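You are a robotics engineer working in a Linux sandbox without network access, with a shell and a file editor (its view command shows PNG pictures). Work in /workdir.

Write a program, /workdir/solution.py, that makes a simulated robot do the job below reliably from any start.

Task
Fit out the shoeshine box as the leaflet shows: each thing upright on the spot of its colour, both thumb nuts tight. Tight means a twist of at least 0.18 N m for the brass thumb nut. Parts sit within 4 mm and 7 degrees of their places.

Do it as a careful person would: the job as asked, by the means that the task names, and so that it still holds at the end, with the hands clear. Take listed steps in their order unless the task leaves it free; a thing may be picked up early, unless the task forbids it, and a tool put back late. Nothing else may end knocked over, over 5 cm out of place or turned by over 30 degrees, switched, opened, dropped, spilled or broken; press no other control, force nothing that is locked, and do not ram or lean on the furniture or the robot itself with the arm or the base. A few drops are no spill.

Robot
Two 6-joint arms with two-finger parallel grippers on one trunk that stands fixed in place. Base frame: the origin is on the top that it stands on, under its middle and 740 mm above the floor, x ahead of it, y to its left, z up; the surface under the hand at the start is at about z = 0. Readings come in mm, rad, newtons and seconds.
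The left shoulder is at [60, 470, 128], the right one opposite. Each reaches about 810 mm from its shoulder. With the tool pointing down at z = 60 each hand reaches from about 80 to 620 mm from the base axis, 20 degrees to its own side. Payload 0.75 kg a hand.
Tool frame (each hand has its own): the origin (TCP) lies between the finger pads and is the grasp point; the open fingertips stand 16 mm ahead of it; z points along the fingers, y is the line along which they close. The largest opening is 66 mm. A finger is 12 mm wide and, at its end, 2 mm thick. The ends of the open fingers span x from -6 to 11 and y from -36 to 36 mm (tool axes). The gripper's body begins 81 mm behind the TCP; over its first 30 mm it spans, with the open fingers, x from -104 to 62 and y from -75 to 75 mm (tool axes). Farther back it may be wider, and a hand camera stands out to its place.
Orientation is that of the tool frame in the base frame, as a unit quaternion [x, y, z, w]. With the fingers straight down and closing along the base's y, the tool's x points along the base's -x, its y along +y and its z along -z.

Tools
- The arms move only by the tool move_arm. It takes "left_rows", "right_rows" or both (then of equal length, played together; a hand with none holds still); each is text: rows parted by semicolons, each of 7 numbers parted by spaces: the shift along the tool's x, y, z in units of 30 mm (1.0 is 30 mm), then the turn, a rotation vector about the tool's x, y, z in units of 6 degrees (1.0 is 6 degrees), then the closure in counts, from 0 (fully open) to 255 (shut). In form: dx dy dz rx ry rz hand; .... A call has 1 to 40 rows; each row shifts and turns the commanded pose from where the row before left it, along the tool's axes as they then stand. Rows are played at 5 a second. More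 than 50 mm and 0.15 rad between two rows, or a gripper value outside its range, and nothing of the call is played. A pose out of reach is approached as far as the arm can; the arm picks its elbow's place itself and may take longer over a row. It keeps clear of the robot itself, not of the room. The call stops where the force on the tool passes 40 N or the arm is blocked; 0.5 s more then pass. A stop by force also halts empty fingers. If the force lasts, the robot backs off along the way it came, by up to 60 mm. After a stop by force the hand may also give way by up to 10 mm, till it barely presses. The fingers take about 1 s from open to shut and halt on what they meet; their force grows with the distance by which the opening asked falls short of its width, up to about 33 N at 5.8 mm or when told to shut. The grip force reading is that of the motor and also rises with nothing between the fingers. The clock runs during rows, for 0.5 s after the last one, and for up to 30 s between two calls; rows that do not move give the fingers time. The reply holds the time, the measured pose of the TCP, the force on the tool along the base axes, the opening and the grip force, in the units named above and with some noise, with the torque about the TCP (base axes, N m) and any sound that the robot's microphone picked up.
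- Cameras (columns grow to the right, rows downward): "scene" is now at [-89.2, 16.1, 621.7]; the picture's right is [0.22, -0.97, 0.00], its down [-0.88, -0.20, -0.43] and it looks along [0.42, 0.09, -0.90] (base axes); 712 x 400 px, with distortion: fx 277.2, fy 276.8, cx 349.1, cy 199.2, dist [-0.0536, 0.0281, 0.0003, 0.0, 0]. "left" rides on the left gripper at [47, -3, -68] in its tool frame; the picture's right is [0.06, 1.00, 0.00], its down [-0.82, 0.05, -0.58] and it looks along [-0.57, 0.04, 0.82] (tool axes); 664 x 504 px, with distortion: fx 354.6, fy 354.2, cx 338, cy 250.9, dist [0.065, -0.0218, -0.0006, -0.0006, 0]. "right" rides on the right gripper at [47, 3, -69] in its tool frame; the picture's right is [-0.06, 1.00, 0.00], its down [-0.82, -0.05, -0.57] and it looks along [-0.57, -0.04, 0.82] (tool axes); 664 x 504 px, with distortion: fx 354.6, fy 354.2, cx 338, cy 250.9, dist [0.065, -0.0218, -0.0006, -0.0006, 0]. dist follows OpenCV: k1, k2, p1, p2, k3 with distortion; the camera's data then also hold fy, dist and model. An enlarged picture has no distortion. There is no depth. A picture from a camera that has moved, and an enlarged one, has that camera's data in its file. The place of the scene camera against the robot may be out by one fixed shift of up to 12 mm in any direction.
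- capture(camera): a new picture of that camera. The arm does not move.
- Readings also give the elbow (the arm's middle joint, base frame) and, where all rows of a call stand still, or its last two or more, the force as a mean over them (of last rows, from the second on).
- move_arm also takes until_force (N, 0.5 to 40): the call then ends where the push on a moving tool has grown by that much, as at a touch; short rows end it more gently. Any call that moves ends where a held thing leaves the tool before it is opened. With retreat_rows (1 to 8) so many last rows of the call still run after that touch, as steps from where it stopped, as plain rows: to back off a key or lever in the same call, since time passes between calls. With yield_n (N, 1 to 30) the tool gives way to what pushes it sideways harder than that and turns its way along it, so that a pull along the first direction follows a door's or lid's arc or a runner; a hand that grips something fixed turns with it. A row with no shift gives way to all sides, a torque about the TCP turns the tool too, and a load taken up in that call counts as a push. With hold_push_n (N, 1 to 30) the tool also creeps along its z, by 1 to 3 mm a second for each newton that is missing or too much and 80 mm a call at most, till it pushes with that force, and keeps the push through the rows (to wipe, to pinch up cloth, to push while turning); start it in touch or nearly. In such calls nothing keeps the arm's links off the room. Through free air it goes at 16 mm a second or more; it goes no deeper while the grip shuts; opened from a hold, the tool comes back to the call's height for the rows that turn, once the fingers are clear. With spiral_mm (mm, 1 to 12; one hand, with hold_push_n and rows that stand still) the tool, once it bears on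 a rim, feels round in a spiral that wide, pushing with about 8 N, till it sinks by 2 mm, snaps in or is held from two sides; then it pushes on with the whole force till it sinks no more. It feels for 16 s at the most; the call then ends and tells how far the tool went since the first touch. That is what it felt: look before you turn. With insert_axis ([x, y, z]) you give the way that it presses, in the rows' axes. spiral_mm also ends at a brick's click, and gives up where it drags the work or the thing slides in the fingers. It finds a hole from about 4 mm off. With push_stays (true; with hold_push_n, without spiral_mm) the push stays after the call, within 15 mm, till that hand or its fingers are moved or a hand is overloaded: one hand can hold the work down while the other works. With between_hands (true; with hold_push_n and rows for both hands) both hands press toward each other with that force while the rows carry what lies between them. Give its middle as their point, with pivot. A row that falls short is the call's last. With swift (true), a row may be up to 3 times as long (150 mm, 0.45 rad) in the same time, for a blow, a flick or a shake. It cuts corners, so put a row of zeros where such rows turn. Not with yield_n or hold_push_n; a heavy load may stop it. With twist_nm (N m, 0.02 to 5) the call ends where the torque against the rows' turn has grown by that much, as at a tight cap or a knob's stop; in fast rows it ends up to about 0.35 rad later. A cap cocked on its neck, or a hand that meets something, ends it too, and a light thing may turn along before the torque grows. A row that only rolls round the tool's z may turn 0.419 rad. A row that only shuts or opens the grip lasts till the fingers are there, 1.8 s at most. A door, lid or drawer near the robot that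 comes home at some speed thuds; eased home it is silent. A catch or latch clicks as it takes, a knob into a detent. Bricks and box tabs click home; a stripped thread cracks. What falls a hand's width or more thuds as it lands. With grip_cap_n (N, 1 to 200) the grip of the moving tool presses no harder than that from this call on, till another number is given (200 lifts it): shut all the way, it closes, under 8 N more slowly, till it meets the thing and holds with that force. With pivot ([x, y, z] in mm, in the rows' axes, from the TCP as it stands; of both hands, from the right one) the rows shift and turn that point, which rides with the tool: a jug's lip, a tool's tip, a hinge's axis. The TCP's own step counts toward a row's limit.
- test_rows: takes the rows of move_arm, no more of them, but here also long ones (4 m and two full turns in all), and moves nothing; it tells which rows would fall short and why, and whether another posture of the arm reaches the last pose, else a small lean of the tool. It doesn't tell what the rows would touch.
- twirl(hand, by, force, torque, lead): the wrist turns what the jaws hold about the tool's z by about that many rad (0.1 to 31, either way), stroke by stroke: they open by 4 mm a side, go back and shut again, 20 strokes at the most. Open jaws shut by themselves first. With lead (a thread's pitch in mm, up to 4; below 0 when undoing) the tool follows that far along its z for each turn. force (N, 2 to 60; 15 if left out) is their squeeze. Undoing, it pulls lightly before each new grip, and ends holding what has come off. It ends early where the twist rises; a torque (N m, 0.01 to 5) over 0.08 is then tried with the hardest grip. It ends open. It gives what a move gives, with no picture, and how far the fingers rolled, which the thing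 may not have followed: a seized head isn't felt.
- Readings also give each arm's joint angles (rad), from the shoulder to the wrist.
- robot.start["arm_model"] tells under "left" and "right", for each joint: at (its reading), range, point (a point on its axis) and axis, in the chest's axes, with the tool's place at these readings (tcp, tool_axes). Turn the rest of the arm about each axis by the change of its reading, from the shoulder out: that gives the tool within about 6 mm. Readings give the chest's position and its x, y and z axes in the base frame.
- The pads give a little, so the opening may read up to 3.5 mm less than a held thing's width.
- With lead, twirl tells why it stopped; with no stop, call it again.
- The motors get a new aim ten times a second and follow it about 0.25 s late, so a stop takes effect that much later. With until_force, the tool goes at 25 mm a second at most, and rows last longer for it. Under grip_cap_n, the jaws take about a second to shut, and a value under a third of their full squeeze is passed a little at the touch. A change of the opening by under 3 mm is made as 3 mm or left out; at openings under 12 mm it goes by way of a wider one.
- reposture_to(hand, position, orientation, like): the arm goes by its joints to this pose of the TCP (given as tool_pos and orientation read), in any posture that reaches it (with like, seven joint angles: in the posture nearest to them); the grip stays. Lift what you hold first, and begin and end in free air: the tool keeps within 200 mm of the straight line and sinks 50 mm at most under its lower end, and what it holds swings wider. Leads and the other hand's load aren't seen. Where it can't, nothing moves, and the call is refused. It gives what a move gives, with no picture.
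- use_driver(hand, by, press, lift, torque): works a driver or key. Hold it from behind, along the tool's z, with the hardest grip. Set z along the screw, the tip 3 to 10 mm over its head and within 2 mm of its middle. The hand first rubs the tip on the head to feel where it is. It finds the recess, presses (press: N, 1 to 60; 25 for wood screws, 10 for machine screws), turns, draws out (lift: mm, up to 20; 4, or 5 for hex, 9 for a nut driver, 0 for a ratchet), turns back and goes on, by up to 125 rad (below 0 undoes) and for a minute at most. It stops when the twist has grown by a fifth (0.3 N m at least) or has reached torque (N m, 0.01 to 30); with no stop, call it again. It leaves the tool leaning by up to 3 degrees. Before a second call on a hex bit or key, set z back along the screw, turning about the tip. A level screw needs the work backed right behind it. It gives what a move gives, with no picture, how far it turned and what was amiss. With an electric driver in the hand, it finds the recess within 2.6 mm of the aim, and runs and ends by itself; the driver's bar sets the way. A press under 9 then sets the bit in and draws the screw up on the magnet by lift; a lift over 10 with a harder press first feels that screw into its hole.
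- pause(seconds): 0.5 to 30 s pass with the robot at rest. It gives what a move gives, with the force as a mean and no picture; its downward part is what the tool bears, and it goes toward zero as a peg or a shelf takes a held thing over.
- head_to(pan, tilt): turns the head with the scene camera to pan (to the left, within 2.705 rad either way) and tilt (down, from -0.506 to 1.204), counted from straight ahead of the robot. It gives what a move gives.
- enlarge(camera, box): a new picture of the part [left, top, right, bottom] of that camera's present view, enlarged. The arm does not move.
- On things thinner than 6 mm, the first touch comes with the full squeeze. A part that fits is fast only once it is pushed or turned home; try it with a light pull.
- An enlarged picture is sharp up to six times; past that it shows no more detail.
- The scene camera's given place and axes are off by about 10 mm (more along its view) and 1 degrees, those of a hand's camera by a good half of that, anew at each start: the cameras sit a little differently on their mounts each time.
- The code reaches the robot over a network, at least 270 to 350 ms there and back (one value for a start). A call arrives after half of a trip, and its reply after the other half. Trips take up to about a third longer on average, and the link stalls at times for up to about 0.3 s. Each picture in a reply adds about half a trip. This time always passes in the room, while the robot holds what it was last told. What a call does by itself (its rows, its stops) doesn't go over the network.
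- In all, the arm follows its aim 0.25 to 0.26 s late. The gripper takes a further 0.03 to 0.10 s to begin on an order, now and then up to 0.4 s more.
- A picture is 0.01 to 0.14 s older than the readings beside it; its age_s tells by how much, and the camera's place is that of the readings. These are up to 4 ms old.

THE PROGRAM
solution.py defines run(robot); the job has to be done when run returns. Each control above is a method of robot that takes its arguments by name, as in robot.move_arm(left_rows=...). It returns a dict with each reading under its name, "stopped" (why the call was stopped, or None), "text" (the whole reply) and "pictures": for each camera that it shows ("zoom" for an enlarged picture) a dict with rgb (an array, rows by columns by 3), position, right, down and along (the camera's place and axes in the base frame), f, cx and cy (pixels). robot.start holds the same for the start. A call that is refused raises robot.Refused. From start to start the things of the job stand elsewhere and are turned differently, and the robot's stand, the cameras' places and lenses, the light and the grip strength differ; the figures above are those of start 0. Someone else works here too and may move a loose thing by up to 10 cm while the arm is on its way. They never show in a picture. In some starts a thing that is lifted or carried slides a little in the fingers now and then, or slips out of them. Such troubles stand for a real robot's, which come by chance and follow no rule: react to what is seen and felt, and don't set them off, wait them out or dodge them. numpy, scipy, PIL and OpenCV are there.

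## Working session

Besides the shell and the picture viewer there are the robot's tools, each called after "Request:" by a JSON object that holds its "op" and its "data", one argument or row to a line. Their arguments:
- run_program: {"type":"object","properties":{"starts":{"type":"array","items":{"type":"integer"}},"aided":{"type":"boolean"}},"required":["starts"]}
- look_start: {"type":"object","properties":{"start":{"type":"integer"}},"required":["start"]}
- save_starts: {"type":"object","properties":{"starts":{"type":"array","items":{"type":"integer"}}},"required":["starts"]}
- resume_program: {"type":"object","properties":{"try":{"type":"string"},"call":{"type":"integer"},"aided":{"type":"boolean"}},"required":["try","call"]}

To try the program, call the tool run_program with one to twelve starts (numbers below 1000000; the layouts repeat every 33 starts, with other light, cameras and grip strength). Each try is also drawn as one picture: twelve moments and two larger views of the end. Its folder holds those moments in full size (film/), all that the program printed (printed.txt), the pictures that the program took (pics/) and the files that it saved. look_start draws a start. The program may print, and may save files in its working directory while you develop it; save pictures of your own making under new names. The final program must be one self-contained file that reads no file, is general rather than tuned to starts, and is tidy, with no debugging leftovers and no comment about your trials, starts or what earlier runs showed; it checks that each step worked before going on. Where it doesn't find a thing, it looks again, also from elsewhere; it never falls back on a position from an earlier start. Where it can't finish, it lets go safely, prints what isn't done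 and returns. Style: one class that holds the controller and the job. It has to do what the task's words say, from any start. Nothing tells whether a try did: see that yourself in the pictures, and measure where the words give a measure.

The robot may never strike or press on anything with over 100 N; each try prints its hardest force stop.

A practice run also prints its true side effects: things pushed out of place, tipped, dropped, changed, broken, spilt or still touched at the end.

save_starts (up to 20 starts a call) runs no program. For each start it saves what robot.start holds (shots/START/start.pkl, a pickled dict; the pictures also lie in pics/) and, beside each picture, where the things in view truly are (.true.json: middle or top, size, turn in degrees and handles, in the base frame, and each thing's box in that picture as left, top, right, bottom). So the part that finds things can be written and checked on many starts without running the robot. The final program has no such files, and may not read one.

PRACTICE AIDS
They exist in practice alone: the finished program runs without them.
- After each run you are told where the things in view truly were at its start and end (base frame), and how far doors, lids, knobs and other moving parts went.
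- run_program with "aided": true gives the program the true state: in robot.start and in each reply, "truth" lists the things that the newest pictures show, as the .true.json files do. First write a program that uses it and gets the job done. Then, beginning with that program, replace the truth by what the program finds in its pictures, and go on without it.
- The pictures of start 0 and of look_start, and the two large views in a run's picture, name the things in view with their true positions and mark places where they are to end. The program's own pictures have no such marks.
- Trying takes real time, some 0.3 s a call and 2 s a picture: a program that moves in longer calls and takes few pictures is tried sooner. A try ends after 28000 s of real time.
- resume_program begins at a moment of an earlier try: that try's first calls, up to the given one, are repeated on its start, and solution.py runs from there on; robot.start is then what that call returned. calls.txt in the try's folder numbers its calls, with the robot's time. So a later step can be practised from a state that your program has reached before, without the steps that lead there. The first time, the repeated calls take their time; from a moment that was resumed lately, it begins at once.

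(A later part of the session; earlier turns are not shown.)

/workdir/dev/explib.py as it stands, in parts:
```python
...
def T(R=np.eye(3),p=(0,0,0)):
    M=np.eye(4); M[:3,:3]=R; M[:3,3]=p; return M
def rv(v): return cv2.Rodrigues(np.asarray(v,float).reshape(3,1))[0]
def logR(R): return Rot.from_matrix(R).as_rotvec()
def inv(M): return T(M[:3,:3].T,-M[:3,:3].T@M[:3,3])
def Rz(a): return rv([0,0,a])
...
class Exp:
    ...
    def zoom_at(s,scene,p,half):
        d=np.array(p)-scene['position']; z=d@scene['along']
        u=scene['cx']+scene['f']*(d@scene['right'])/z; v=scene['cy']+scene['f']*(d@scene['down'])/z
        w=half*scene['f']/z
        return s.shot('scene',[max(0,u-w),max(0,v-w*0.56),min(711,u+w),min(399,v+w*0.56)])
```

View /workdir/tmp/a.png

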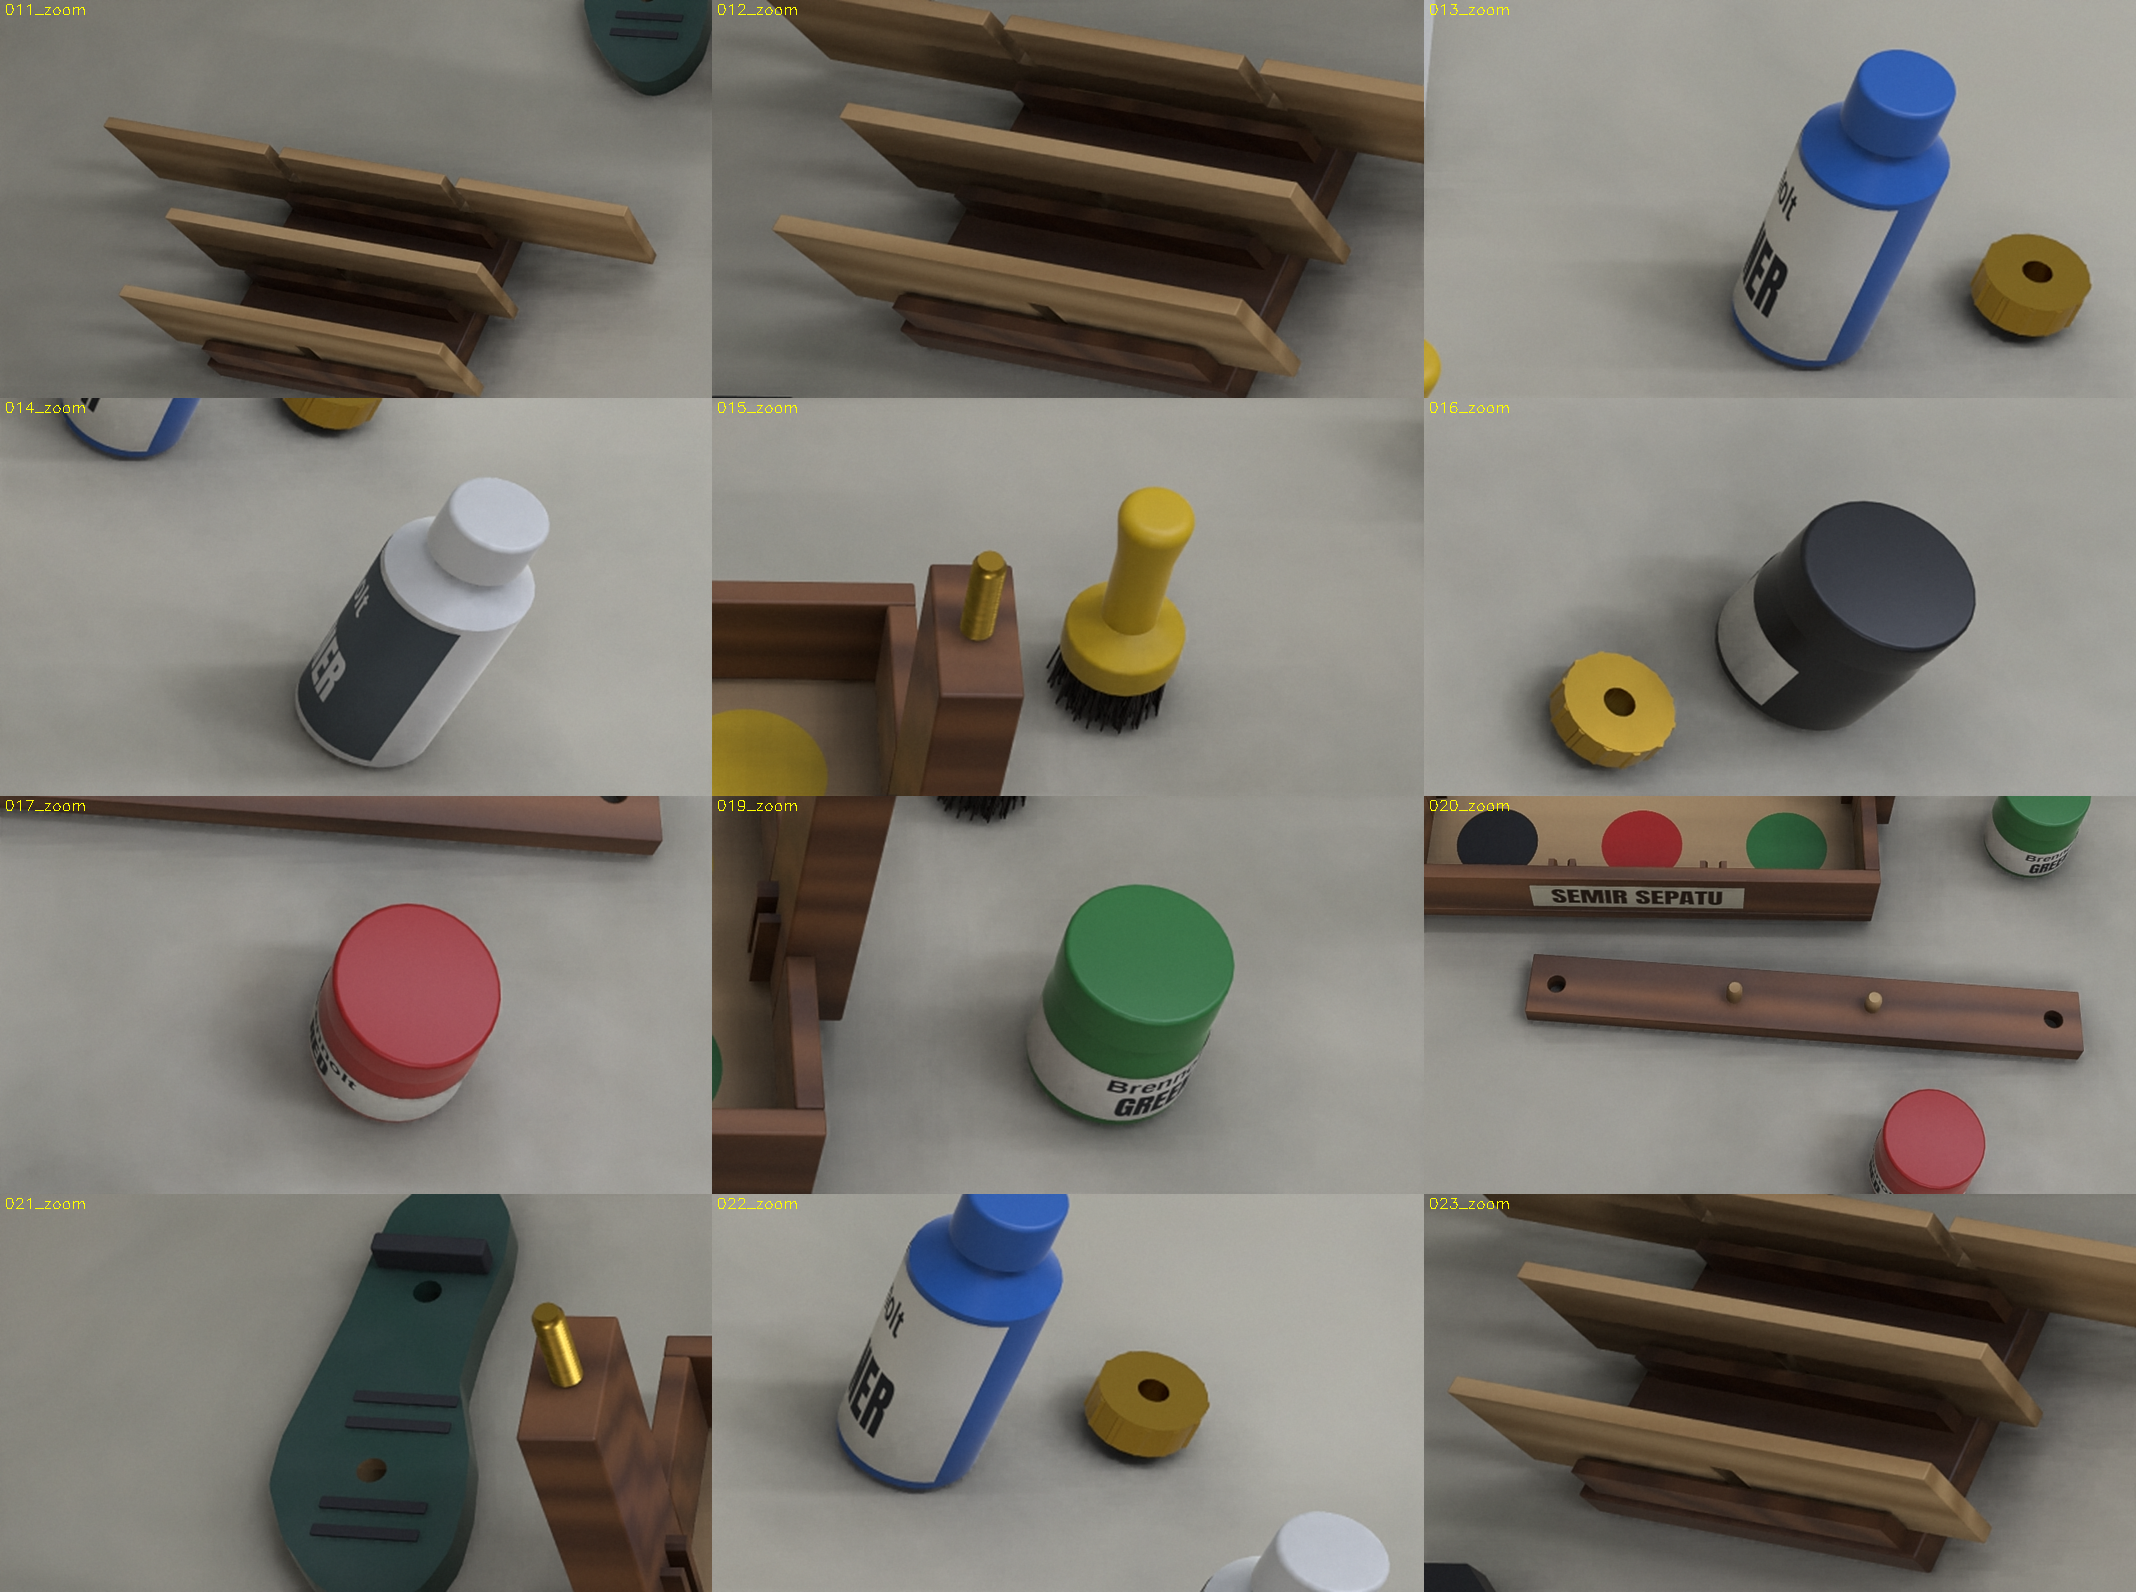

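```bash
cd /workdir/dev; cat > vis.py <<'E'
import numpy as np, cv2
from scipy.spatial.transform import Rotation as Rot
from scipy.spatial import ConvexHull
from explib import T,rv,logR,inv,Rz,Ry,Rx
COL=dict(table=(150,147,137),dark=(95,58,40),floor=(150,118,80),light=(150,112,65),brass=(160,120,25),blue=(35,80,170),white=(195,197,210),yellow=(180,145,25),
  black=(35,35,40),red=(165,40,40),green=(45,115,55),sole=(28,55,48),hole=(25,18,14),finger=(25,25,25),rib=(40,40,42))
def block(lo,hi,col,use=True):
    lo=np.array(lo,float);hi=np.array(hi,float)
    pl=np.r_[np.c_[np.eye(3),hi],np.c_[-np.eye(3),-lo]]
    E=[]
    for a in range(3):
        b,c=(a+1)%3,(a+2)%3
        for u in (lo[b],hi[b]):
            for v in (lo[c],hi[c]):
                p=np.zeros(3);q=np.zeros(3);p[a]=lo[a];q[a]=hi[a];p[b]=q[b]=u;p[c]=q[c]=v;E.append((p,q))
    return dict(planes=pl,lines=E if use else [],rings=[],col=col,mid=(lo+hi)/2,rad=np.linalg.norm(hi-lo)/2)
def cone(x,y,z0,z1,r0,r1,col,rings=(0,1),sil=True):
    a=np.arange(24)*np.pi/12; s=(r0-r1)/(z1-z0)
    n=np.c_[np.cos(a),np.sin(a),np.full(24,s)]; b=n@np.array([x,y,z0])+r0*0.996
    k=np.hypot(1,s)
    pl=np.r_[np.c_[n,b]/k,[[0,0,1,z1],[0,0,-1,-z0]]]
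    R=[(x,y,z0,r0),(x,y,z1,r1)]
    return dict(planes=pl,lines=[],rings=[R[i] for i in rings],cone=R if sil else None,col=col,mid=np.array([x,y,(z0+z1)/2]),rad=np.hypot(max(r0,r1),(z1-z0)/2))
def disc(x,y,z,r,col): return cone(x,y,z-0.02,z+0.02,r,r,col,(1,),False)
def hull(pts,col,lines=()):
    pts=np.array(pts,float); eq=np.unique(np.round(ConvexHull(pts).equations,6),axis=0); eq[:,3]*=-1
    m=pts.mean(0)
    return dict(planes=eq,lines=[(pts[i],pts[j]) for i,j in lines],rings=[],col=col,mid=m,rad=np.linalg.norm(pts-m,axis=1).max())
def samples(solids,eye,step,counts=None):
    """points, tangents and solid index of the edges seen from eye (object frame)"""
    P=[];D=[];S=[];C=[]; it=iter(counts) if counts is not None else None
    def cnt(n):
        n=next(it) if it else n
        C.append(n); return n
    for k,s in enumerate(solids):
        L=list(s['lines'])
        if s.get('cone'):
            (x,y,z0,r0),(_,_,z1,r1)=s['cone']; d=np.hypot(eye[0]-x,eye[1]-y); re=r0+(r1-r0)*(eye[2]-z0)/(z1-z0)
            c=np.clip(re/max(d,1e-6),-1,1)
            for sg in (-1,1):
                a=np.arctan2(eye[1]-y,eye[0]-x)+sg*np.arccos(c); u=np.array([np.cos(a),np.sin(a),0])
                L.append((np.array([x,y,z0])+r0*u,np.array([x,y,z1])+r1*u))
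        for p,q in L:
            l=np.linalg.norm(q-p); n=cnt(max(1,int(l/step))); t=(np.arange(n)+.5)/n
            P.append(p+np.outer(t,q-p)); D.append(np.tile((q-p)/l,(n,1))); S.append(np.full(n,k))
        for x,y,z,r in s['rings']:
            n=cnt(max(16,int(2*np.pi*r/step))); a=np.arange(n)*2*np.pi/n
            P.append(np.c_[x+r*np.cos(a),y+r*np.sin(a),np.full(n,z)]); D.append(np.c_[-np.sin(a),np.cos(a),np.zeros(n)]); S.append(np.full(n,k))
    return np.vstack(P),np.vstack(D),np.concatenate(S),C
def cast(bodies,rays):
    """bodies: [(pose in camera, solids)], rays (N,3) with z=1; returns depth, colour, normal"""
    n=len(rays); depth=np.full(n,1e9); col=np.zeros((n,3)); nor=np.zeros((n,3)); who=np.full(n,-1)
    u=rays/np.linalg.norm(rays,axis=1,keepdims=True)
    for b,(M,solids) in enumerate(bodies):
        R=M[:3,:3]; o=-R.T@M[:3,3]; d=rays@R; uu=u@R
        for s in solids:
            c=s['mid']-o; al=uu@c
            i=np.nonzero(c@c-al*al<s['rad']**2+1e-6)[0]
            if not len(i): continue
            A=s['planes'][:,:3]; den=d[i]@A.T; num=s['planes'][:,3]-A@o
            t=num/np.where(np.abs(den)<1e-12,1e-12,den)
            tin=np.where(den<0,t,-1e9); k=tin.argmax(1); t0=tin[np.arange(len(i)),k]; t1=np.where(den>=0,t,1e9).min(1)
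            hit=(t0<t1)&(t0>1)&(t0<depth[i]); j=i[hit]
            depth[j]=t0[hit]; col[j]=COL[s['col']]; nor[j]=A[k[hit]]@R.T; who[j]=b
    return depth,col,nor,who
TABLE=[block([-300,-900,-20],[900,900,-0.01],'table',False)]
def view(pic):
    img=pic['rgb']; f=pic['f']; fy=pic.get('fy',f); K=np.array([[f,0,pic['cx']],[0,fy,pic['cy']],[0,0,1]])
    ok=np.ones(img.shape[:2],np.uint8)
    if 'dist' in pic:
        m1,m2=cv2.initUndistortRectifyMap(K,np.asarray(pic['dist'],float),None,K,img.shape[1::-1],cv2.CV_32FC1)
        img=cv2.remap(img,m1,m2,cv2.INTER_CUBIC,borderMode=cv2.BORDER_REPLICATE); ok=cv2.remap(ok,m1,m2,cv2.INTER_NEAREST)
    R=np.array([pic['right'],pic['down'],pic['along']]).T; U,_,V=np.linalg.svd(R)
    return dict(rgb=img,img=cv2.GaussianBlur(np.sqrt(img.astype(np.float32)),(0,0),0.7),f=np.array([f,fy]),c=np.array([pic['cx'],pic['cy']]),pose=T(U@V,pic['position']),ok=cv2.erode(ok,np.ones((7,7)),borderValue=0))
def proj(v,X): return X[...,:2]/X[...,2:]*v['f']+v['c']
def unproj(v,uv): return np.c_[(uv-v['c'])/v['f'],np.ones(len(uv))]
def tf(M,P): return P@M[:3,:3].T+M[:3,3]
def edges(v,M,solids,others,px=7,gap=2.0):
    eye=inv(M)[:3,3]; step=px*np.linalg.norm(eye)/v['f'][0]
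    P,D,S,C=samples(solids,eye,step); idx=np.arange(len(P))
    X=tf(M,P); X[:,2]=np.maximum(X[:,2],1e-3); uv=proj(v,X); t=proj(v,X+0.1*D@M[:3,:3].T)-uv; tl=np.linalg.norm(t,axis=1)+1e-12
    n=np.c_[-t[:,1],t[:,0]]/tl[:,None]; H,W=v['ok'].shape
    k=(X[:,2]>15)&(uv[:,0]>4)&(uv[:,0]<W-5)&(uv[:,1]>4)&(uv[:,1]<H-5)&(tl>0.025*v['f'][0]/X[:,2])
    k[k]=v['ok'][uv[k,1].astype(int),uv[k,0].astype(int)]>0
    P,S,X,uv,n,idx=P[k],S[k],X[k],uv[k],n[k],idx[k]; N=len(P)
    off=np.array([-gap,-0.45,0.45,gap])
    d,c,nr,who=cast([(M,solids)]+others,unproj(v,(uv[None]+off[:,None,None]*n[None]).reshape(-1,2)))
    d=d.reshape(4,N);c=c.reshape(4,N,3);nr=nr.reshape(4,N,3);who=who.reshape(4,N)
    tol=1.0+3*X[:,2]/v['f'][0]
    vis=(np.minimum(d[1],d[2])>X[:,2]-tol)
    same=lambda a,b:(np.abs(c[a]-c[b]).sum(1)<1)&((nr[a]*nr[b]).sum(1)>0.8)&(np.abs(d[a]-d[b])<2+12*X[:,2]/v['f'][0])
    k=vis&~same(1,2)&same(0,1)&same(2,3)
    want=np.sqrt(c[3])-np.sqrt(c[0]); want[(who[0]<0)|(who[3]<0)]=0
    return dict(P=P[k],S=S[k],uv=uv[k],n=n[k],want=want[k],idx=idx[k],C=C,eye=eye,step=step)
def profile(v,uv,n,reach):
    s=np.arange(-reach-2,reach+3,dtype=np.float32); t=np.c_[-n[:,1],n[:,0]]; acc=0
    for a in (-1.5,0,1.5):
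        g=((uv+a*t)[:,None]+s[None,:,None]*n[:,None]).astype(np.float32)
        acc=acc+cv2.remap(v['img'],g[...,0],g[...,1],cv2.INTER_LINEAR,borderMode=cv2.BORDER_REPLICATE)
    return (acc[:,2:]-acc[:,:-2])/6
def match(v,uv,n,want,reach,sig):
    g=profile(v,uv,n,reach); m=np.linalg.norm(g,axis=2); wn=np.linalg.norm(want,axis=1,keepdims=True)
    cos=np.einsum('ijk,ik->ij',g,want/np.maximum(wn,1e-6))/np.maximum(m,1e-6)
    pol=np.where(wn>1,np.clip(0.35+cos,0,1),0.6)[:,1:-1]
    a,b,c=m[:,:-2],m[:,1:-1],m[:,2:]
    peak=(b>=a)&(b>c); pos=np.arange(-reach,reach+1)+np.clip(0.5*(a-c)/np.minimum(a-2*b+c,-1e-6),-.5,.5)
    q=peak*pol*b*b/(b*b+0.35**2)
    sc=q*np.exp(-0.5*(pos/sig)**2); j=sc.argmax(1); i=np.arange(len(j))
    return pos[i,j],q[i,j]*(sc[i,j]>0.02)
def jac(v,M,P,n):
    """d(normal pixel)/d(twist of the object in its own frame: shift, turn)"""
    X=tf(M,P); a=n*v['f']/X[:,2:]; g=np.c_[a,-(a*X[:,:2]).sum(1)/X[:,2]]@M[:3,:3]
    return np.c_[g,np.cross(P,g)]
def ex(d): return T(rv(d[3:6]),d[:3])
def lg(M): return np.r_[M[:3,3],logR(M[:3,:3])]
def track(v,M,solids,others,sched=(8,5,3,2,1.5,1.2,1,1),prior=np.array([30,30,30,.2,.2,.2])):
    for it,sig in enumerate(sched):
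        if it in(0,2,4,6): e=edges(v,M,solids,others(M))
        uv=proj(v,tf(M,e['P'])); r,q=match(v,uv,e['n'],e['want'],int(2*sig+1),sig); J=jac(v,M,e['P'],e['n']); d=np.zeros(6)
        for _ in range(4):
            w=q/(1+((r-J@d)/(0.5*sig))**2); H=(J.T*w)@J+np.diag(1/prior**2); d=np.linalg.solve(H,(J.T*w)@r)
        M=M@ex(d)
    e.update(r=r-J@d,q=q,w=w,uv=proj(v,tf(M,e['P'])),H=H)
    return M,e
def draw(v,es,sc=2):
    im=cv2.resize(v['rgb'][:,:,::-1],None,fx=sc,fy=sc,interpolation=cv2.INTER_CUBIC)
    for e in es:
        for i,u in enumerate(e['uv']):
            good='r' in e and e['q'][i]>0.2 and abs(e['r'][i])<1
            cv2.circle(im,tuple(np.round(((u+.5)*sc-.5)*16).astype(int)),16,(0,255,0) if good else (0,0,255),-1,cv2.LINE_AA,4)
    return im
E
cat > models.py <<'E'
from vis import *
BOX=dict(ix=116,iy=68,ox=124,oy=76,fz=8,wz=40,px=136,py=20,pz=122,sx=126,sr=4,sz=147,spx=78.5,spy=35,spr=22,gx=39.3,g0=3.2,g1=7.2,gd=6,gz=38,e0=3.2,e1=7.2,ed=6,ez=38)
def box_model(d=BOX):
    ix,iy,ox,oy,fz,wz=[d[k] for k in('ix','iy','ox','oy','fz','wz')]
    S=[block([-ix,-iy,0],[ix,iy,fz],'floor')]
    def B(x0,x1,y0,y1,z0,z1,c='dark'): return block([min(x0,x1),min(y0,y1),z0],[max(x0,x1),max(y0,y1),z1],c)
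    for s in(-1,1):
        S+=[B(-ox,ox,s*iy,s*oy,0,wz),B(s*ix,s*ox,-iy,iy,0,wz),B(s*ix,s*d['px'],-d['py'],d['py'],0,d['pz']),cone(s*d['sx'],0,d['pz'],d['sz'],d['sr'],d['sr'],'brass',(0,))]
        for t in(-1,1):
            S.append(B(s*ix,s*(ix-d['ed']),t*d['e0'],t*d['e1'],fz,d['ez']))
            for u in(-1,1): S.append(B(u*d['gx']+t*d['g0'],u*d['gx']+t*d['g1'],s*iy,s*(iy-d['gd']),fz,d['gz']))
    for c,(i,j) in dict(blue=(-1,1),white=(0,1),yellow=(1,1),black=(-1,-1),red=(0,-1),green=(1,-1)).items(): S.append(disc(i*d['spx'],j*d['spy'],fz+0.05,d['spr'],c))
    return S
E
cat > fit1.py <<'E'
import pickle,sys
from models import *
np.set_printoptions(precision=2,suppress=True,linewidth=200)
L=pickle.load(open('../runs/006_start21/log.pkl','rb'))
tr={t['name']:t for t in L['start']['truth']}; b=tr['shoeshine box']
W=T(Rz(np.radians(b['yaw'])),[b['centre'][0],b['centre'][1],0])
S=box_model()
def spots(v,M):
    # colour blobs nearest to the predicted ones
    hsv=cv2.cvtColor(v['rgb'],cv2.COLOR_RGB2HSV).astype(int); h,s,val=hsv[...,0],hsv[...,1],hsv[...,2]
    ms=dict(blue=(abs(h-110)<10)&(s>140),red=((h<4)|(h>174))&(s>150),green=(abs(h-63)<12)&(s>100)&(val>50),yellow=(abs(h-24)<5)&(s>180))
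    sh=[]
    for c,(i,j) in dict(blue=(-1,1),yellow=(1,1),red=(0,-1),green=(1,-1)).items():
        n,lab,st,ce=cv2.connectedComponentsWithStats(ms[c].astype(np.uint8)); X=tf(M,np.array([[i*78.5,j*35,8]])); u=proj(v,X)[0]
        for k in range(1,n):
            if st[k,4]>250 and np.linalg.norm(ce[k]-u)<60: sh.append(ce[k]-u)
    return np.median(sh,0) if sh else np.zeros(2)
out=[];ims=[]
for i,l in enumerate(L['log']):
    if not(l['tag']=='cal' or 1<=i<=5): continue
    v=view(l['pic']); M=inv(v['pose'])@W
    d=spots(v,M)/v['f'] if l['tag']=='cal' or i==1 else None
    if d is not None: M=T(rv([-d[1],d[0],0]))@M
    else: M=out[0]['M']
    M,e=track(v,M,S,lambda M:[(M,TABLE)],sched=(12,8,5,3,2,1.5,1.2,1,1))
    C=W@inv(M); D=inv(v['pose'])@C
    print(i,l['cam'],len(e['r']),'%.2f'%np.mean((e['q']>.2)&(abs(e['r'])<1)),C[:3,3]-v['pose'][:3,3],np.degrees(logR(C[:3,:3]@v['pose'][:3,:3].T)))
    out.append(dict(i=i,M=M)); ims.append(draw(v,[e],1.5))
pickle.dump(out,open('fit1.pkl','wb'))
cv2.imwrite('../tmp/a.png',np.vstack([np.hstack(ims[0:2]),np.hstack(ims[2:4])]))
cv2.imwrite('../tmp/b.png',np.vstack([np.hstack(ims[5:7]),np.hstack(ims[7:9])]))
E
time python3 fit1.py
```

```text
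1 scene 1001 0.71 [  2.39   5.66 -24.84] [ 0.06 -0.68  0.94]
2 scene 718 0.65 [  2.14   5.77 -21.99] [-0.01 -0.58  0.99]
3 scene 591 0.59 [12.32  8.91 -3.47] [-0.29  0.87  0.73]
4 scene 770 0.59 [  1.53   5.94 -24.2 ] [ 0.06 -0.72  0.92]
5 scene 666 0.52 [24.65  0.58 -8.93] [0.39 1.52 1.21]
18 left 633 0.63 [  1.09  -5.61 -11.38] [ 1.68 -2.19  0.51]
19 left 663 0.70 [ -2.    -9.34 -15.1 ] [ 2.08 -2.48  1.31]
20 left 749 0.57 [ -0.32  -7.13 -14.21] [ 1.72 -2.8   0.58]
21 left 704 0.65 [  0.83  -4.23 -13.91] [ 0.83 -2.38  0.32]
22 left 479 0.72 [-5.21 -6.84 -8.97] [ 2.15 -1.97  1.32]
23 left 460 0.66 [-4.34 -7.12 -8.6 ] [ 1.96 -1.73  0.5 ]
24 left 572 0.68 [-4.4  -6.   -9.84] [ 1.94 -2.13  0.66]
25 left 435 0.71 [  1.87  -7.03 -12.09] [ 0.31 -2.72  0.37]
26 left 441 0.60 [-4.74 -7.37 -5.04] [ 2.47 -1.71  1.11]
27 left 514 0.70 [ -3.37  -5.16 -10.2 ] [ 1.62 -2.39  0.94]
28 left 513 0.81 [ -0.89  -6.68 -12.6 ] [ 1.83 -2.22  1.13]
29 left 595 0.73 [ -1.31  -5.43 -12.71] [ 1.49 -2.56  0.5 ]
30 left 551 0.76 [ -0.31  -5.99 -15.05] [ 1.3  -2.68  0.62]
31 left 447 0.83 [ -2.99  -6.36 -12.3 ] [ 1.67 -2.64  1.24]
32 left 495 0.78 [ -1.51  -7.19 -11.81] [ 1.69 -2.15  0.83]
33 left 451 0.69 [  1.93  -7.46 -12.35] [ 1.07 -2.44  1.17]
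34 left 409 0.57 [ 0.81 -6.04 -8.92] [ 1.17 -1.91  1.35]
35 left 537 0.71 [  1.51  -7.09 -13.54] [ 0.56 -2.76  0.36]
36 left 505 0.73 [ -0.73  -7.31 -12.88] [ 1.62 -2.43  1.06]
37 left 515 0.71 [  0.11  -5.22 -15.1 ] [ 1.07 -2.2   0.41]
38 left 556 0.77 [ -2.83  -7.62 -16.49] [ 1.47 -2.73  1.63]
39 left 766 0.58 [ -0.29  -6.45 -13.73] [ 1.46 -2.22  0.15]
40 left 490 0.73 [ -0.39  -7.24 -11.03] [ 0.84 -2.65  0.93]
41 left 786 0.61 [ -1.54  -6.06 -16.  ] [ 1.85 -2.99  0.86]
42 left 479 0.69 [ -2.27  -7.27 -10.11] [ 1.27 -2.71  1.17]
43 left 476 0.76 [ -0.25  -7.52 -12.16] [ 0.73 -2.61  0.56]
44 left 445 0.79 [ -3.04  -7.51 -13.1 ] [ 1.51 -2.73  1.26]
45 left 660 0.69 [ -2.05  -5.26 -15.69] [ 1.7  -3.04  1.  ]
46 left 531 0.73 [ -1.84  -7.38 -14.99] [ 1.65 -2.51  0.94]
47 left 420 0.73 [  1.67  -7.08 -10.46] [ 0.54 -2.33  1.21]
48 left 445 0.84 [ -3.2   -5.14 -10.82] [ 1.23 -2.17  0.88]
49 left 464 0.76 [ -3.41  -5.95 -10.4 ] [ 1.72 -2.23  1.43]
50 left 606 0.72 [  0.02  -7.25 -13.65] [ 1.55 -2.36  0.53]
51 left 670 0.72 [  0.73  -6.89 -13.31] [ 1.62 -1.97  0.45]
52 left 530 0.80 [ -1.05  -7.05 -14.07] [ 1.63 -2.53  0.87]
53 left 542 0.76 [ -3.32  -5.29 -11.01] [ 1.35 -2.54  0.84]
54 right 517 0.71 [ 0.94  6.91 -8.95] [-1.3  -1.73  0.41]
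55 right 471 0.66 [ 4.85  4.56 -7.96] [-1.48 -1.88  1.51]
56 right 452 0.74 [ 4.63  8.07 -2.67] [-2.04 -1.83  1.29]
57 right 437 0.67 [ 2.91  5.21 -9.07] [-1.25 -2.06  1.01]
58 right 399 0.81 [ 5.63  3.05 -9.94] [ 0.02 -2.96  1.59]
59 right 739 0.59 [ -0.81   2.82 -12.91] [-0.6  -3.22  0.65]
60 right 525 0.69 [  2.02   3.19 -12.31] [-0.03 -3.41  1.63]
61 right 462 0.70 [  4.71   1.94 -11.01] [-0.88 -2.2   1.32]
62 right 464 0.65 [ 5.07  6.5  -6.1 ] [-1.11 -2.12  1.73]
63 right 592 0.66 [  3.33   1.64 -12.22] [-0.57 -2.81  1.69]
64 right 346 0.68 [  7.34   1.32 -10.14] [-0.53 -2.6   1.25]
65 right 460 0.71 [ 1.11 10.02 -3.63] [-2.34 -2.04  1.18]
66 right 328 0.75 [  5.69   1.96 -11.01] [-1.24 -1.96  1.27]
67 right 585 0.77 [  1.7    2.64 -12.21] [-0.46 -2.68  0.97]
68 right 514 0.74 [  3.79   2.7  -12.98] [-0.31 -2.85  1.26]
69 right 455 0.72 [  0.86   6.12 -10.29] [-0.79 -2.63  1.07]
70 right 566 0.73 [  2.7    1.78 -11.53] [-0.13 -3.18  1.54]
71 right 428 0.68 [ 2.17  9.8  -3.36] [-2.37 -1.52  0.42]
72 right 354 0.77 [  4.13   0.56 -12.69] [-1.37 -2.    1.27]
73 right 568 0.67 [  0.88   2.   -13.44] [-0.12 -3.35  1.35]
74 right 477 0.79 [  0.68   3.04 -12.74] [-0.33 -2.85  0.67]
75 right 259 0.64 [ 5.54  4.64 -7.47] [-1.6  -2.    0.83]
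76 right 398 0.82 [ 4.25  8.06 -7.79] [-1.6  -2.03  1.34]
77 right 538 0.77 [  1.02   0.89 -13.18] [-0.05 -3.44  1.31]
78 right 423 0.81 [ -2.88   0.13 -14.54] [-0.48 -3.67  0.65]
79 right 747 0.59 [ -1.99   3.08 -13.59] [-0.55 -3.35  0.43]
80 right 576 0.58 [ 3.58  5.01 -6.11] [-1.46 -2.3   1.59]
81 right 576 0.64 [  1.6   2.9 -11.7] [-0.53 -3.05  1.33]
82 right 561 0.59 [ 5.04  3.74 -6.95] [-1.21 -2.1   1.28]
83 right 534 0.73 [ -1.88   4.08 -14.26] [-0.27 -3.61  0.43]
84 right 562 0.78 [ -3.54  -0.12 -15.94] [-0.22 -3.91  0.82]
85 right 566 0.68 [  2.62   3.28 -11.48] [-0.56 -2.64  1.21]
86 right 765 0.61 [ -1.34   4.02 -13.39] [-0.91 -3.46  0.73]
87 right 508 0.67 [-2.52 10.11 -5.24] [-1.45 -2.62  1.57]
88 right 445 0.80 [ 4.55  7.71 -5.74] [-1.66 -1.87  0.73]
89 right 498 0.76 [  1.49   2.48 -14.38] [-0.45 -2.99  1.37]
real	0m6.326s
user	0m6.299s
sys	0m0.575s
```

View /workdir/tmp/a.png

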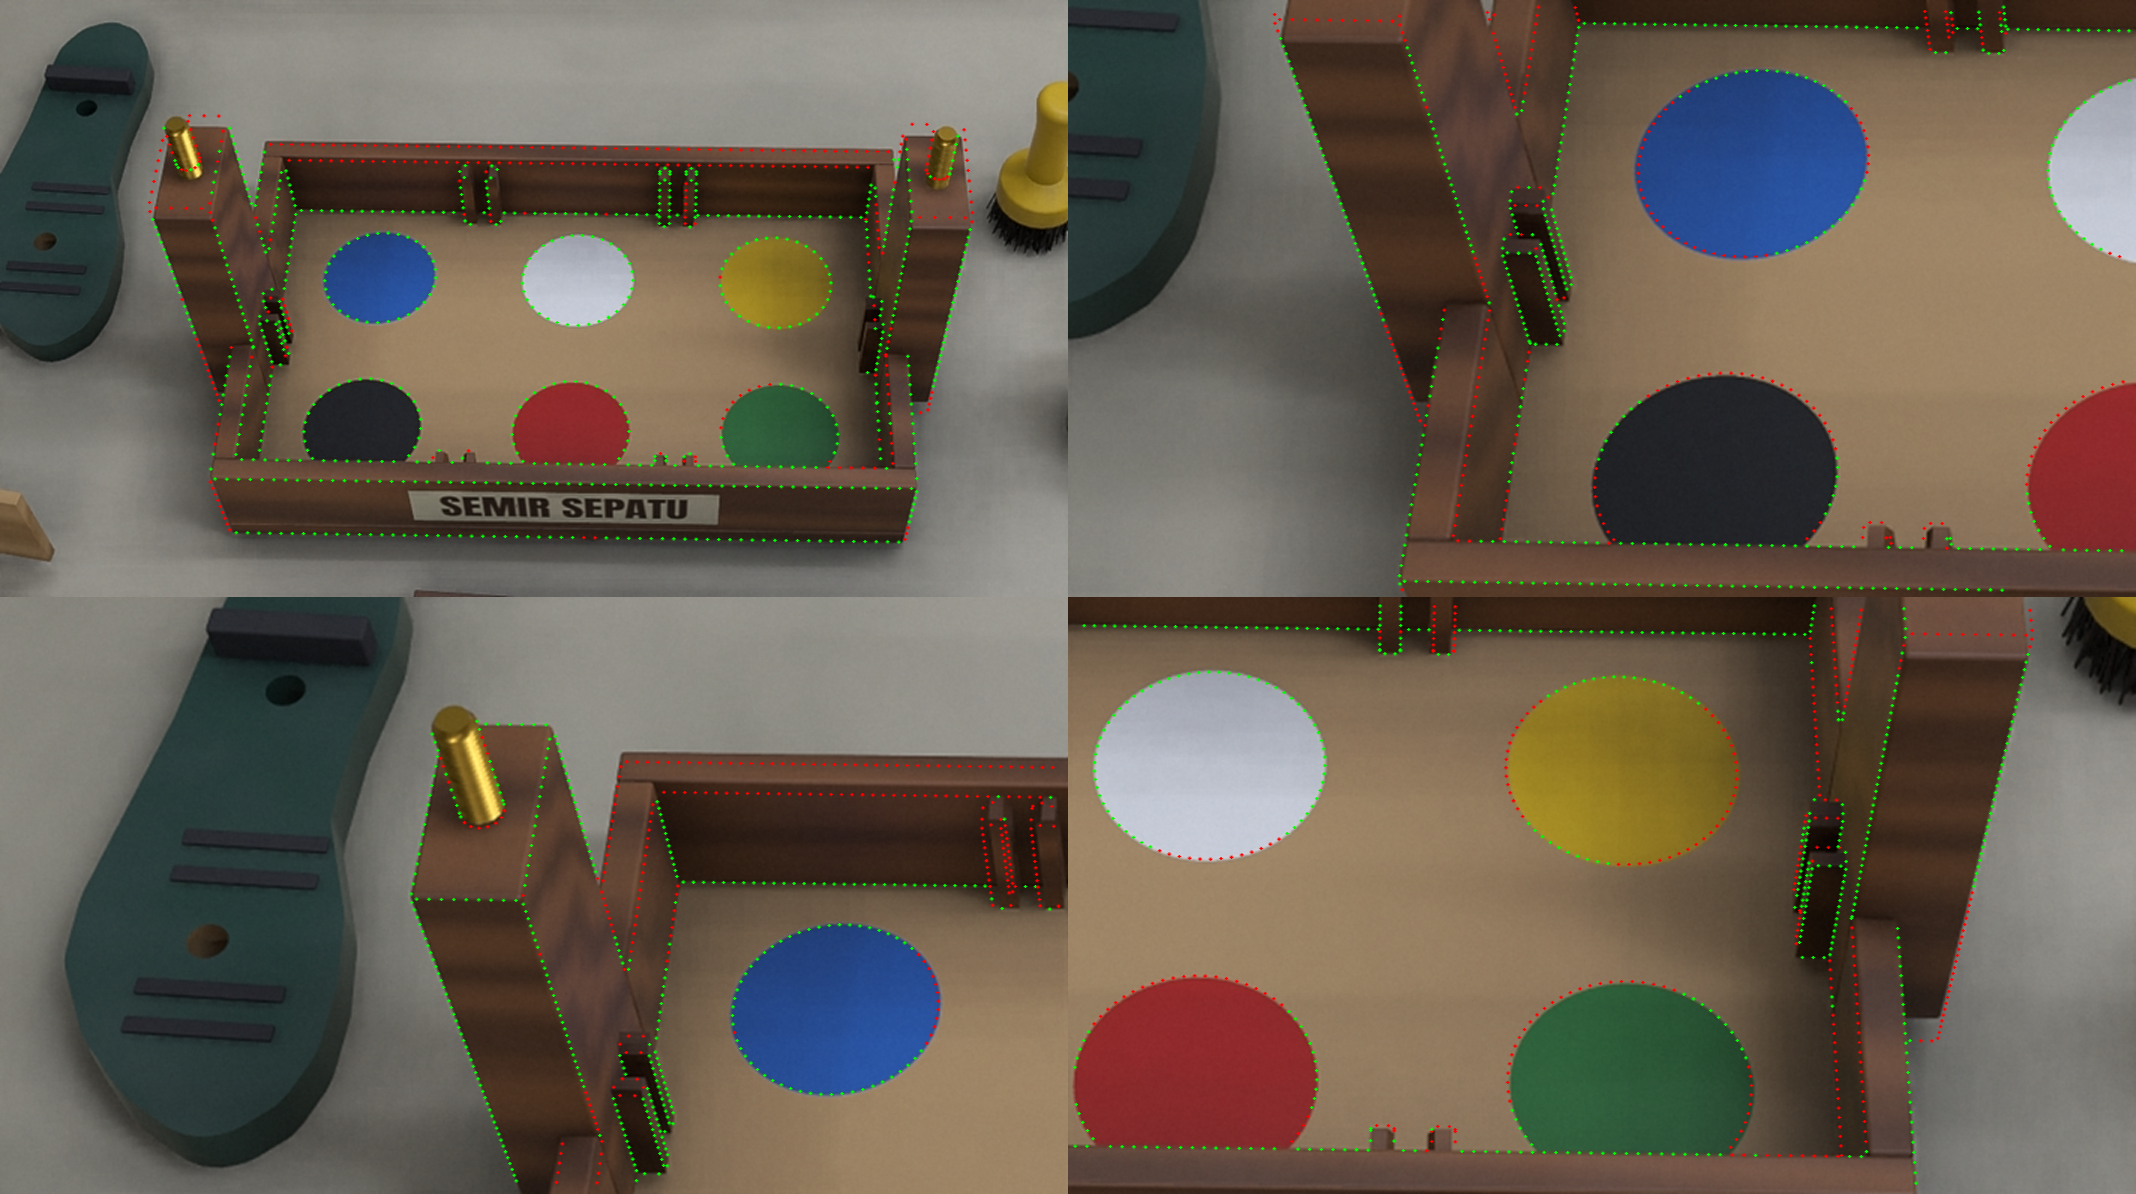

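```bash
cd /workdir/dev; cat > ba.py <<'E'
from models import *
def bundle(views,Ms,fn,d,free,others=lambda k,M:[(M,TABLE)],sched=(6,4,3,2,1.5,1,1,1),prior=np.array([30,30,30,.2,.2,.2]),dsig=3.):
    d=dict(d); Ms=list(Ms)
    for sig in sched:
        S=fn(d); Sp=[fn({**d,k:d[k]+0.01}) for k in free]; n=len(free); HH=np.eye(n)/dsig**2; bb=np.zeros(n); keep=[]; es=[]
        for k,(v,M) in enumerate(zip(views,Ms)):
            e=edges(v,M,S,others(k,M)); r,q=match(v,e['uv'],e['n'],e['want'],int(2*sig+1),sig); J=jac(v,M,e['P'],e['n'])
            Jd=np.array([((samples(s,e['eye'],e['step'],e['C'])[0][e['idx']]-e['P'])/0.01*J[:,:3]).sum(1) for s in Sp]).T
            w=q/(1+(r/(0.7*sig))**2); A=(J.T*w)@J+np.diag(1/prior**2); B=(J.T*w)@Jd; Ai=np.linalg.inv(A); a=(J.T*w)@r
            HH+=(Jd.T*w)@Jd-B.T@Ai@B; bb+=(Jd.T*w)@r-B.T@Ai@a; keep.append((Ai,a,B)); e.update(r=r,q=q); es.append(e)
        dd=np.linalg.solve(HH,bb)
        for k,x in zip(free,dd): d[k]+=x
        Ms=[M@ex(Ai@(a-B@dd)) for M,(Ai,a,B) in zip(Ms,keep)]
        r=np.concatenate([e['r'] for e in es]);q=np.concatenate([e['q'] for e in es]); g=(q>.2)&(abs(r)<1)
        print(sig,'inl %.3f rms %.3f'%(g.mean(),np.sqrt(np.mean(r[g]**2))))
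    sd=np.sqrt(np.diag(np.linalg.inv(HH)))
    print(', '.join('%s=%.2f(%.2f)'%(k,d[k],s) for k,s in zip(free,sd)))
    return d,Ms,es
E
cat > fit2.py <<'E'
import pickle,sys
from ba import *
L=pickle.load(open('../runs/006_start21/log.pkl','rb')); F=pickle.load(open('fit1.pkl','rb'))
for gam in (0.5,1,2.2):
    views=[view(L['log'][f['i']]['pic']) for f in F]; Ms=[f['M'] for f in F]; Ms[1:5]=[Ms[0]]*4
    for v in views: v['img']=cv2.GaussianBlur((v['rgb'].astype(np.float32)/100)**gam*5/gam,(0,0),0.7)
    d=dict(BOX,py=19,pz=118,wz=42,sz=147)
    d,Ms,es=bundle(views,Ms,box_model,d,[k for k in BOX if k not in('px','sz')])
    if gam==1:
        for f,M in zip(F,Ms): f['M']=M
        pickle.dump(F,open('fit2.pkl','wb'))
        ims=[draw(views[k],[es[k]],1.5) for k in (0,1,2,3,5,6,7,8)]
        cv2.imwrite('../tmp/a.png',np.vstack([np.hstack(ims[0:2]),np.hstack(ims[2:4])]))
        cv2.imwrite('../tmp/b.png',np.vstack([np.hstack(ims[4:6]),np.hstack(ims[6:8])]))
E
time python3 fit2.py
```

```text
6 inl 0.664 rms 0.516
4 inl 0.792 rms 0.336
3 inl 0.805 rms 0.329
2 inl 0.810 rms 0.322
1.5 inl 0.812 rms 0.317
1 inl 0.814 rms 0.315
1 inl 0.814 rms 0.313
1 inl 0.814 rms 0.312
ix=116.35(0.02), iy=68.09(0.02), ox=124.03(0.03), oy=75.96(0.02), fz=7.81(0.09), wz=42.11(0.09), py=19.60(0.02), pz=118.55(0.10), sx=126.57(0.04), sr=3.20(0.03), spx=79.22(0.02), spy=35.11(0.02), spr=22.01(0.01), gx=39.08(0.02), g0=2.90(0.03), g1=6.99(0.03), gd=5.79(0.03), gz=38.44(0.11), e0=2.87(0.06), e1=6.85(0.05), ed=6.05(0.03), ez=38.17(0.15)
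6 inl 0.643 rms 0.499
4 inl 0.763 rms 0.321
3 inl 0.776 rms 0.309
2 inl 0.783 rms 0.299
1.5 inl 0.785 rms 0.289
1 inl 0.787 rms 0.287
1 inl 0.787 rms 0.284
1 inl 0.786 rms 0.282
ix=116.33(0.02), iy=68.09(0.02), ox=124.01(0.03), oy=75.95(0.02), fz=7.84(0.09), wz=42.29(0.09), py=19.64(0.03), pz=118.66(0.11), sx=126.53(0.04), sr=3.12(0.03), spx=79.19(0.02), spy=35.10(0.02), spr=22.07(0.01), gx=39.07(0.03), g0=2.94(0.04), g1=6.99(0.03), gd=5.88(0.03), gz=38.59(0.12), e0=2.91(0.07), e1=6.86(0.05), ed=6.10(0.03), ez=38.27(0.19)
6 inl 0.577 rms 0.406
4 inl 0.639 rms 0.347
3 inl 0.652 rms 0.315
2 inl 0.656 rms 0.288
1.5 inl 0.657 rms 0.275
1 inl 0.657 rms 0.270
1 inl 0.657 rms 0.267
1 inl 0.657 rms 0.265
ix=116.31(0.03), iy=68.08(0.03), ox=123.99(0.03), oy=75.96(0.03), fz=8.06(0.12), wz=42.73(0.12), py=19.74(0.03), pz=118.99(0.14), sx=126.34(0.05), sr=2.86(0.03), spx=79.15(0.02), spy=35.08(0.02), spr=22.15(0.01), gx=39.04(0.03), g0=3.02(0.05), g1=6.99(0.04), gd=6.07(0.04), gz=38.96(0.16), e0=2.94(0.10), e1=6.93(0.08), ed=6.19(0.04), ez=39.14(0.29)
real	2m28.238s
user	2m28.025s
sys	0m1.190s
```

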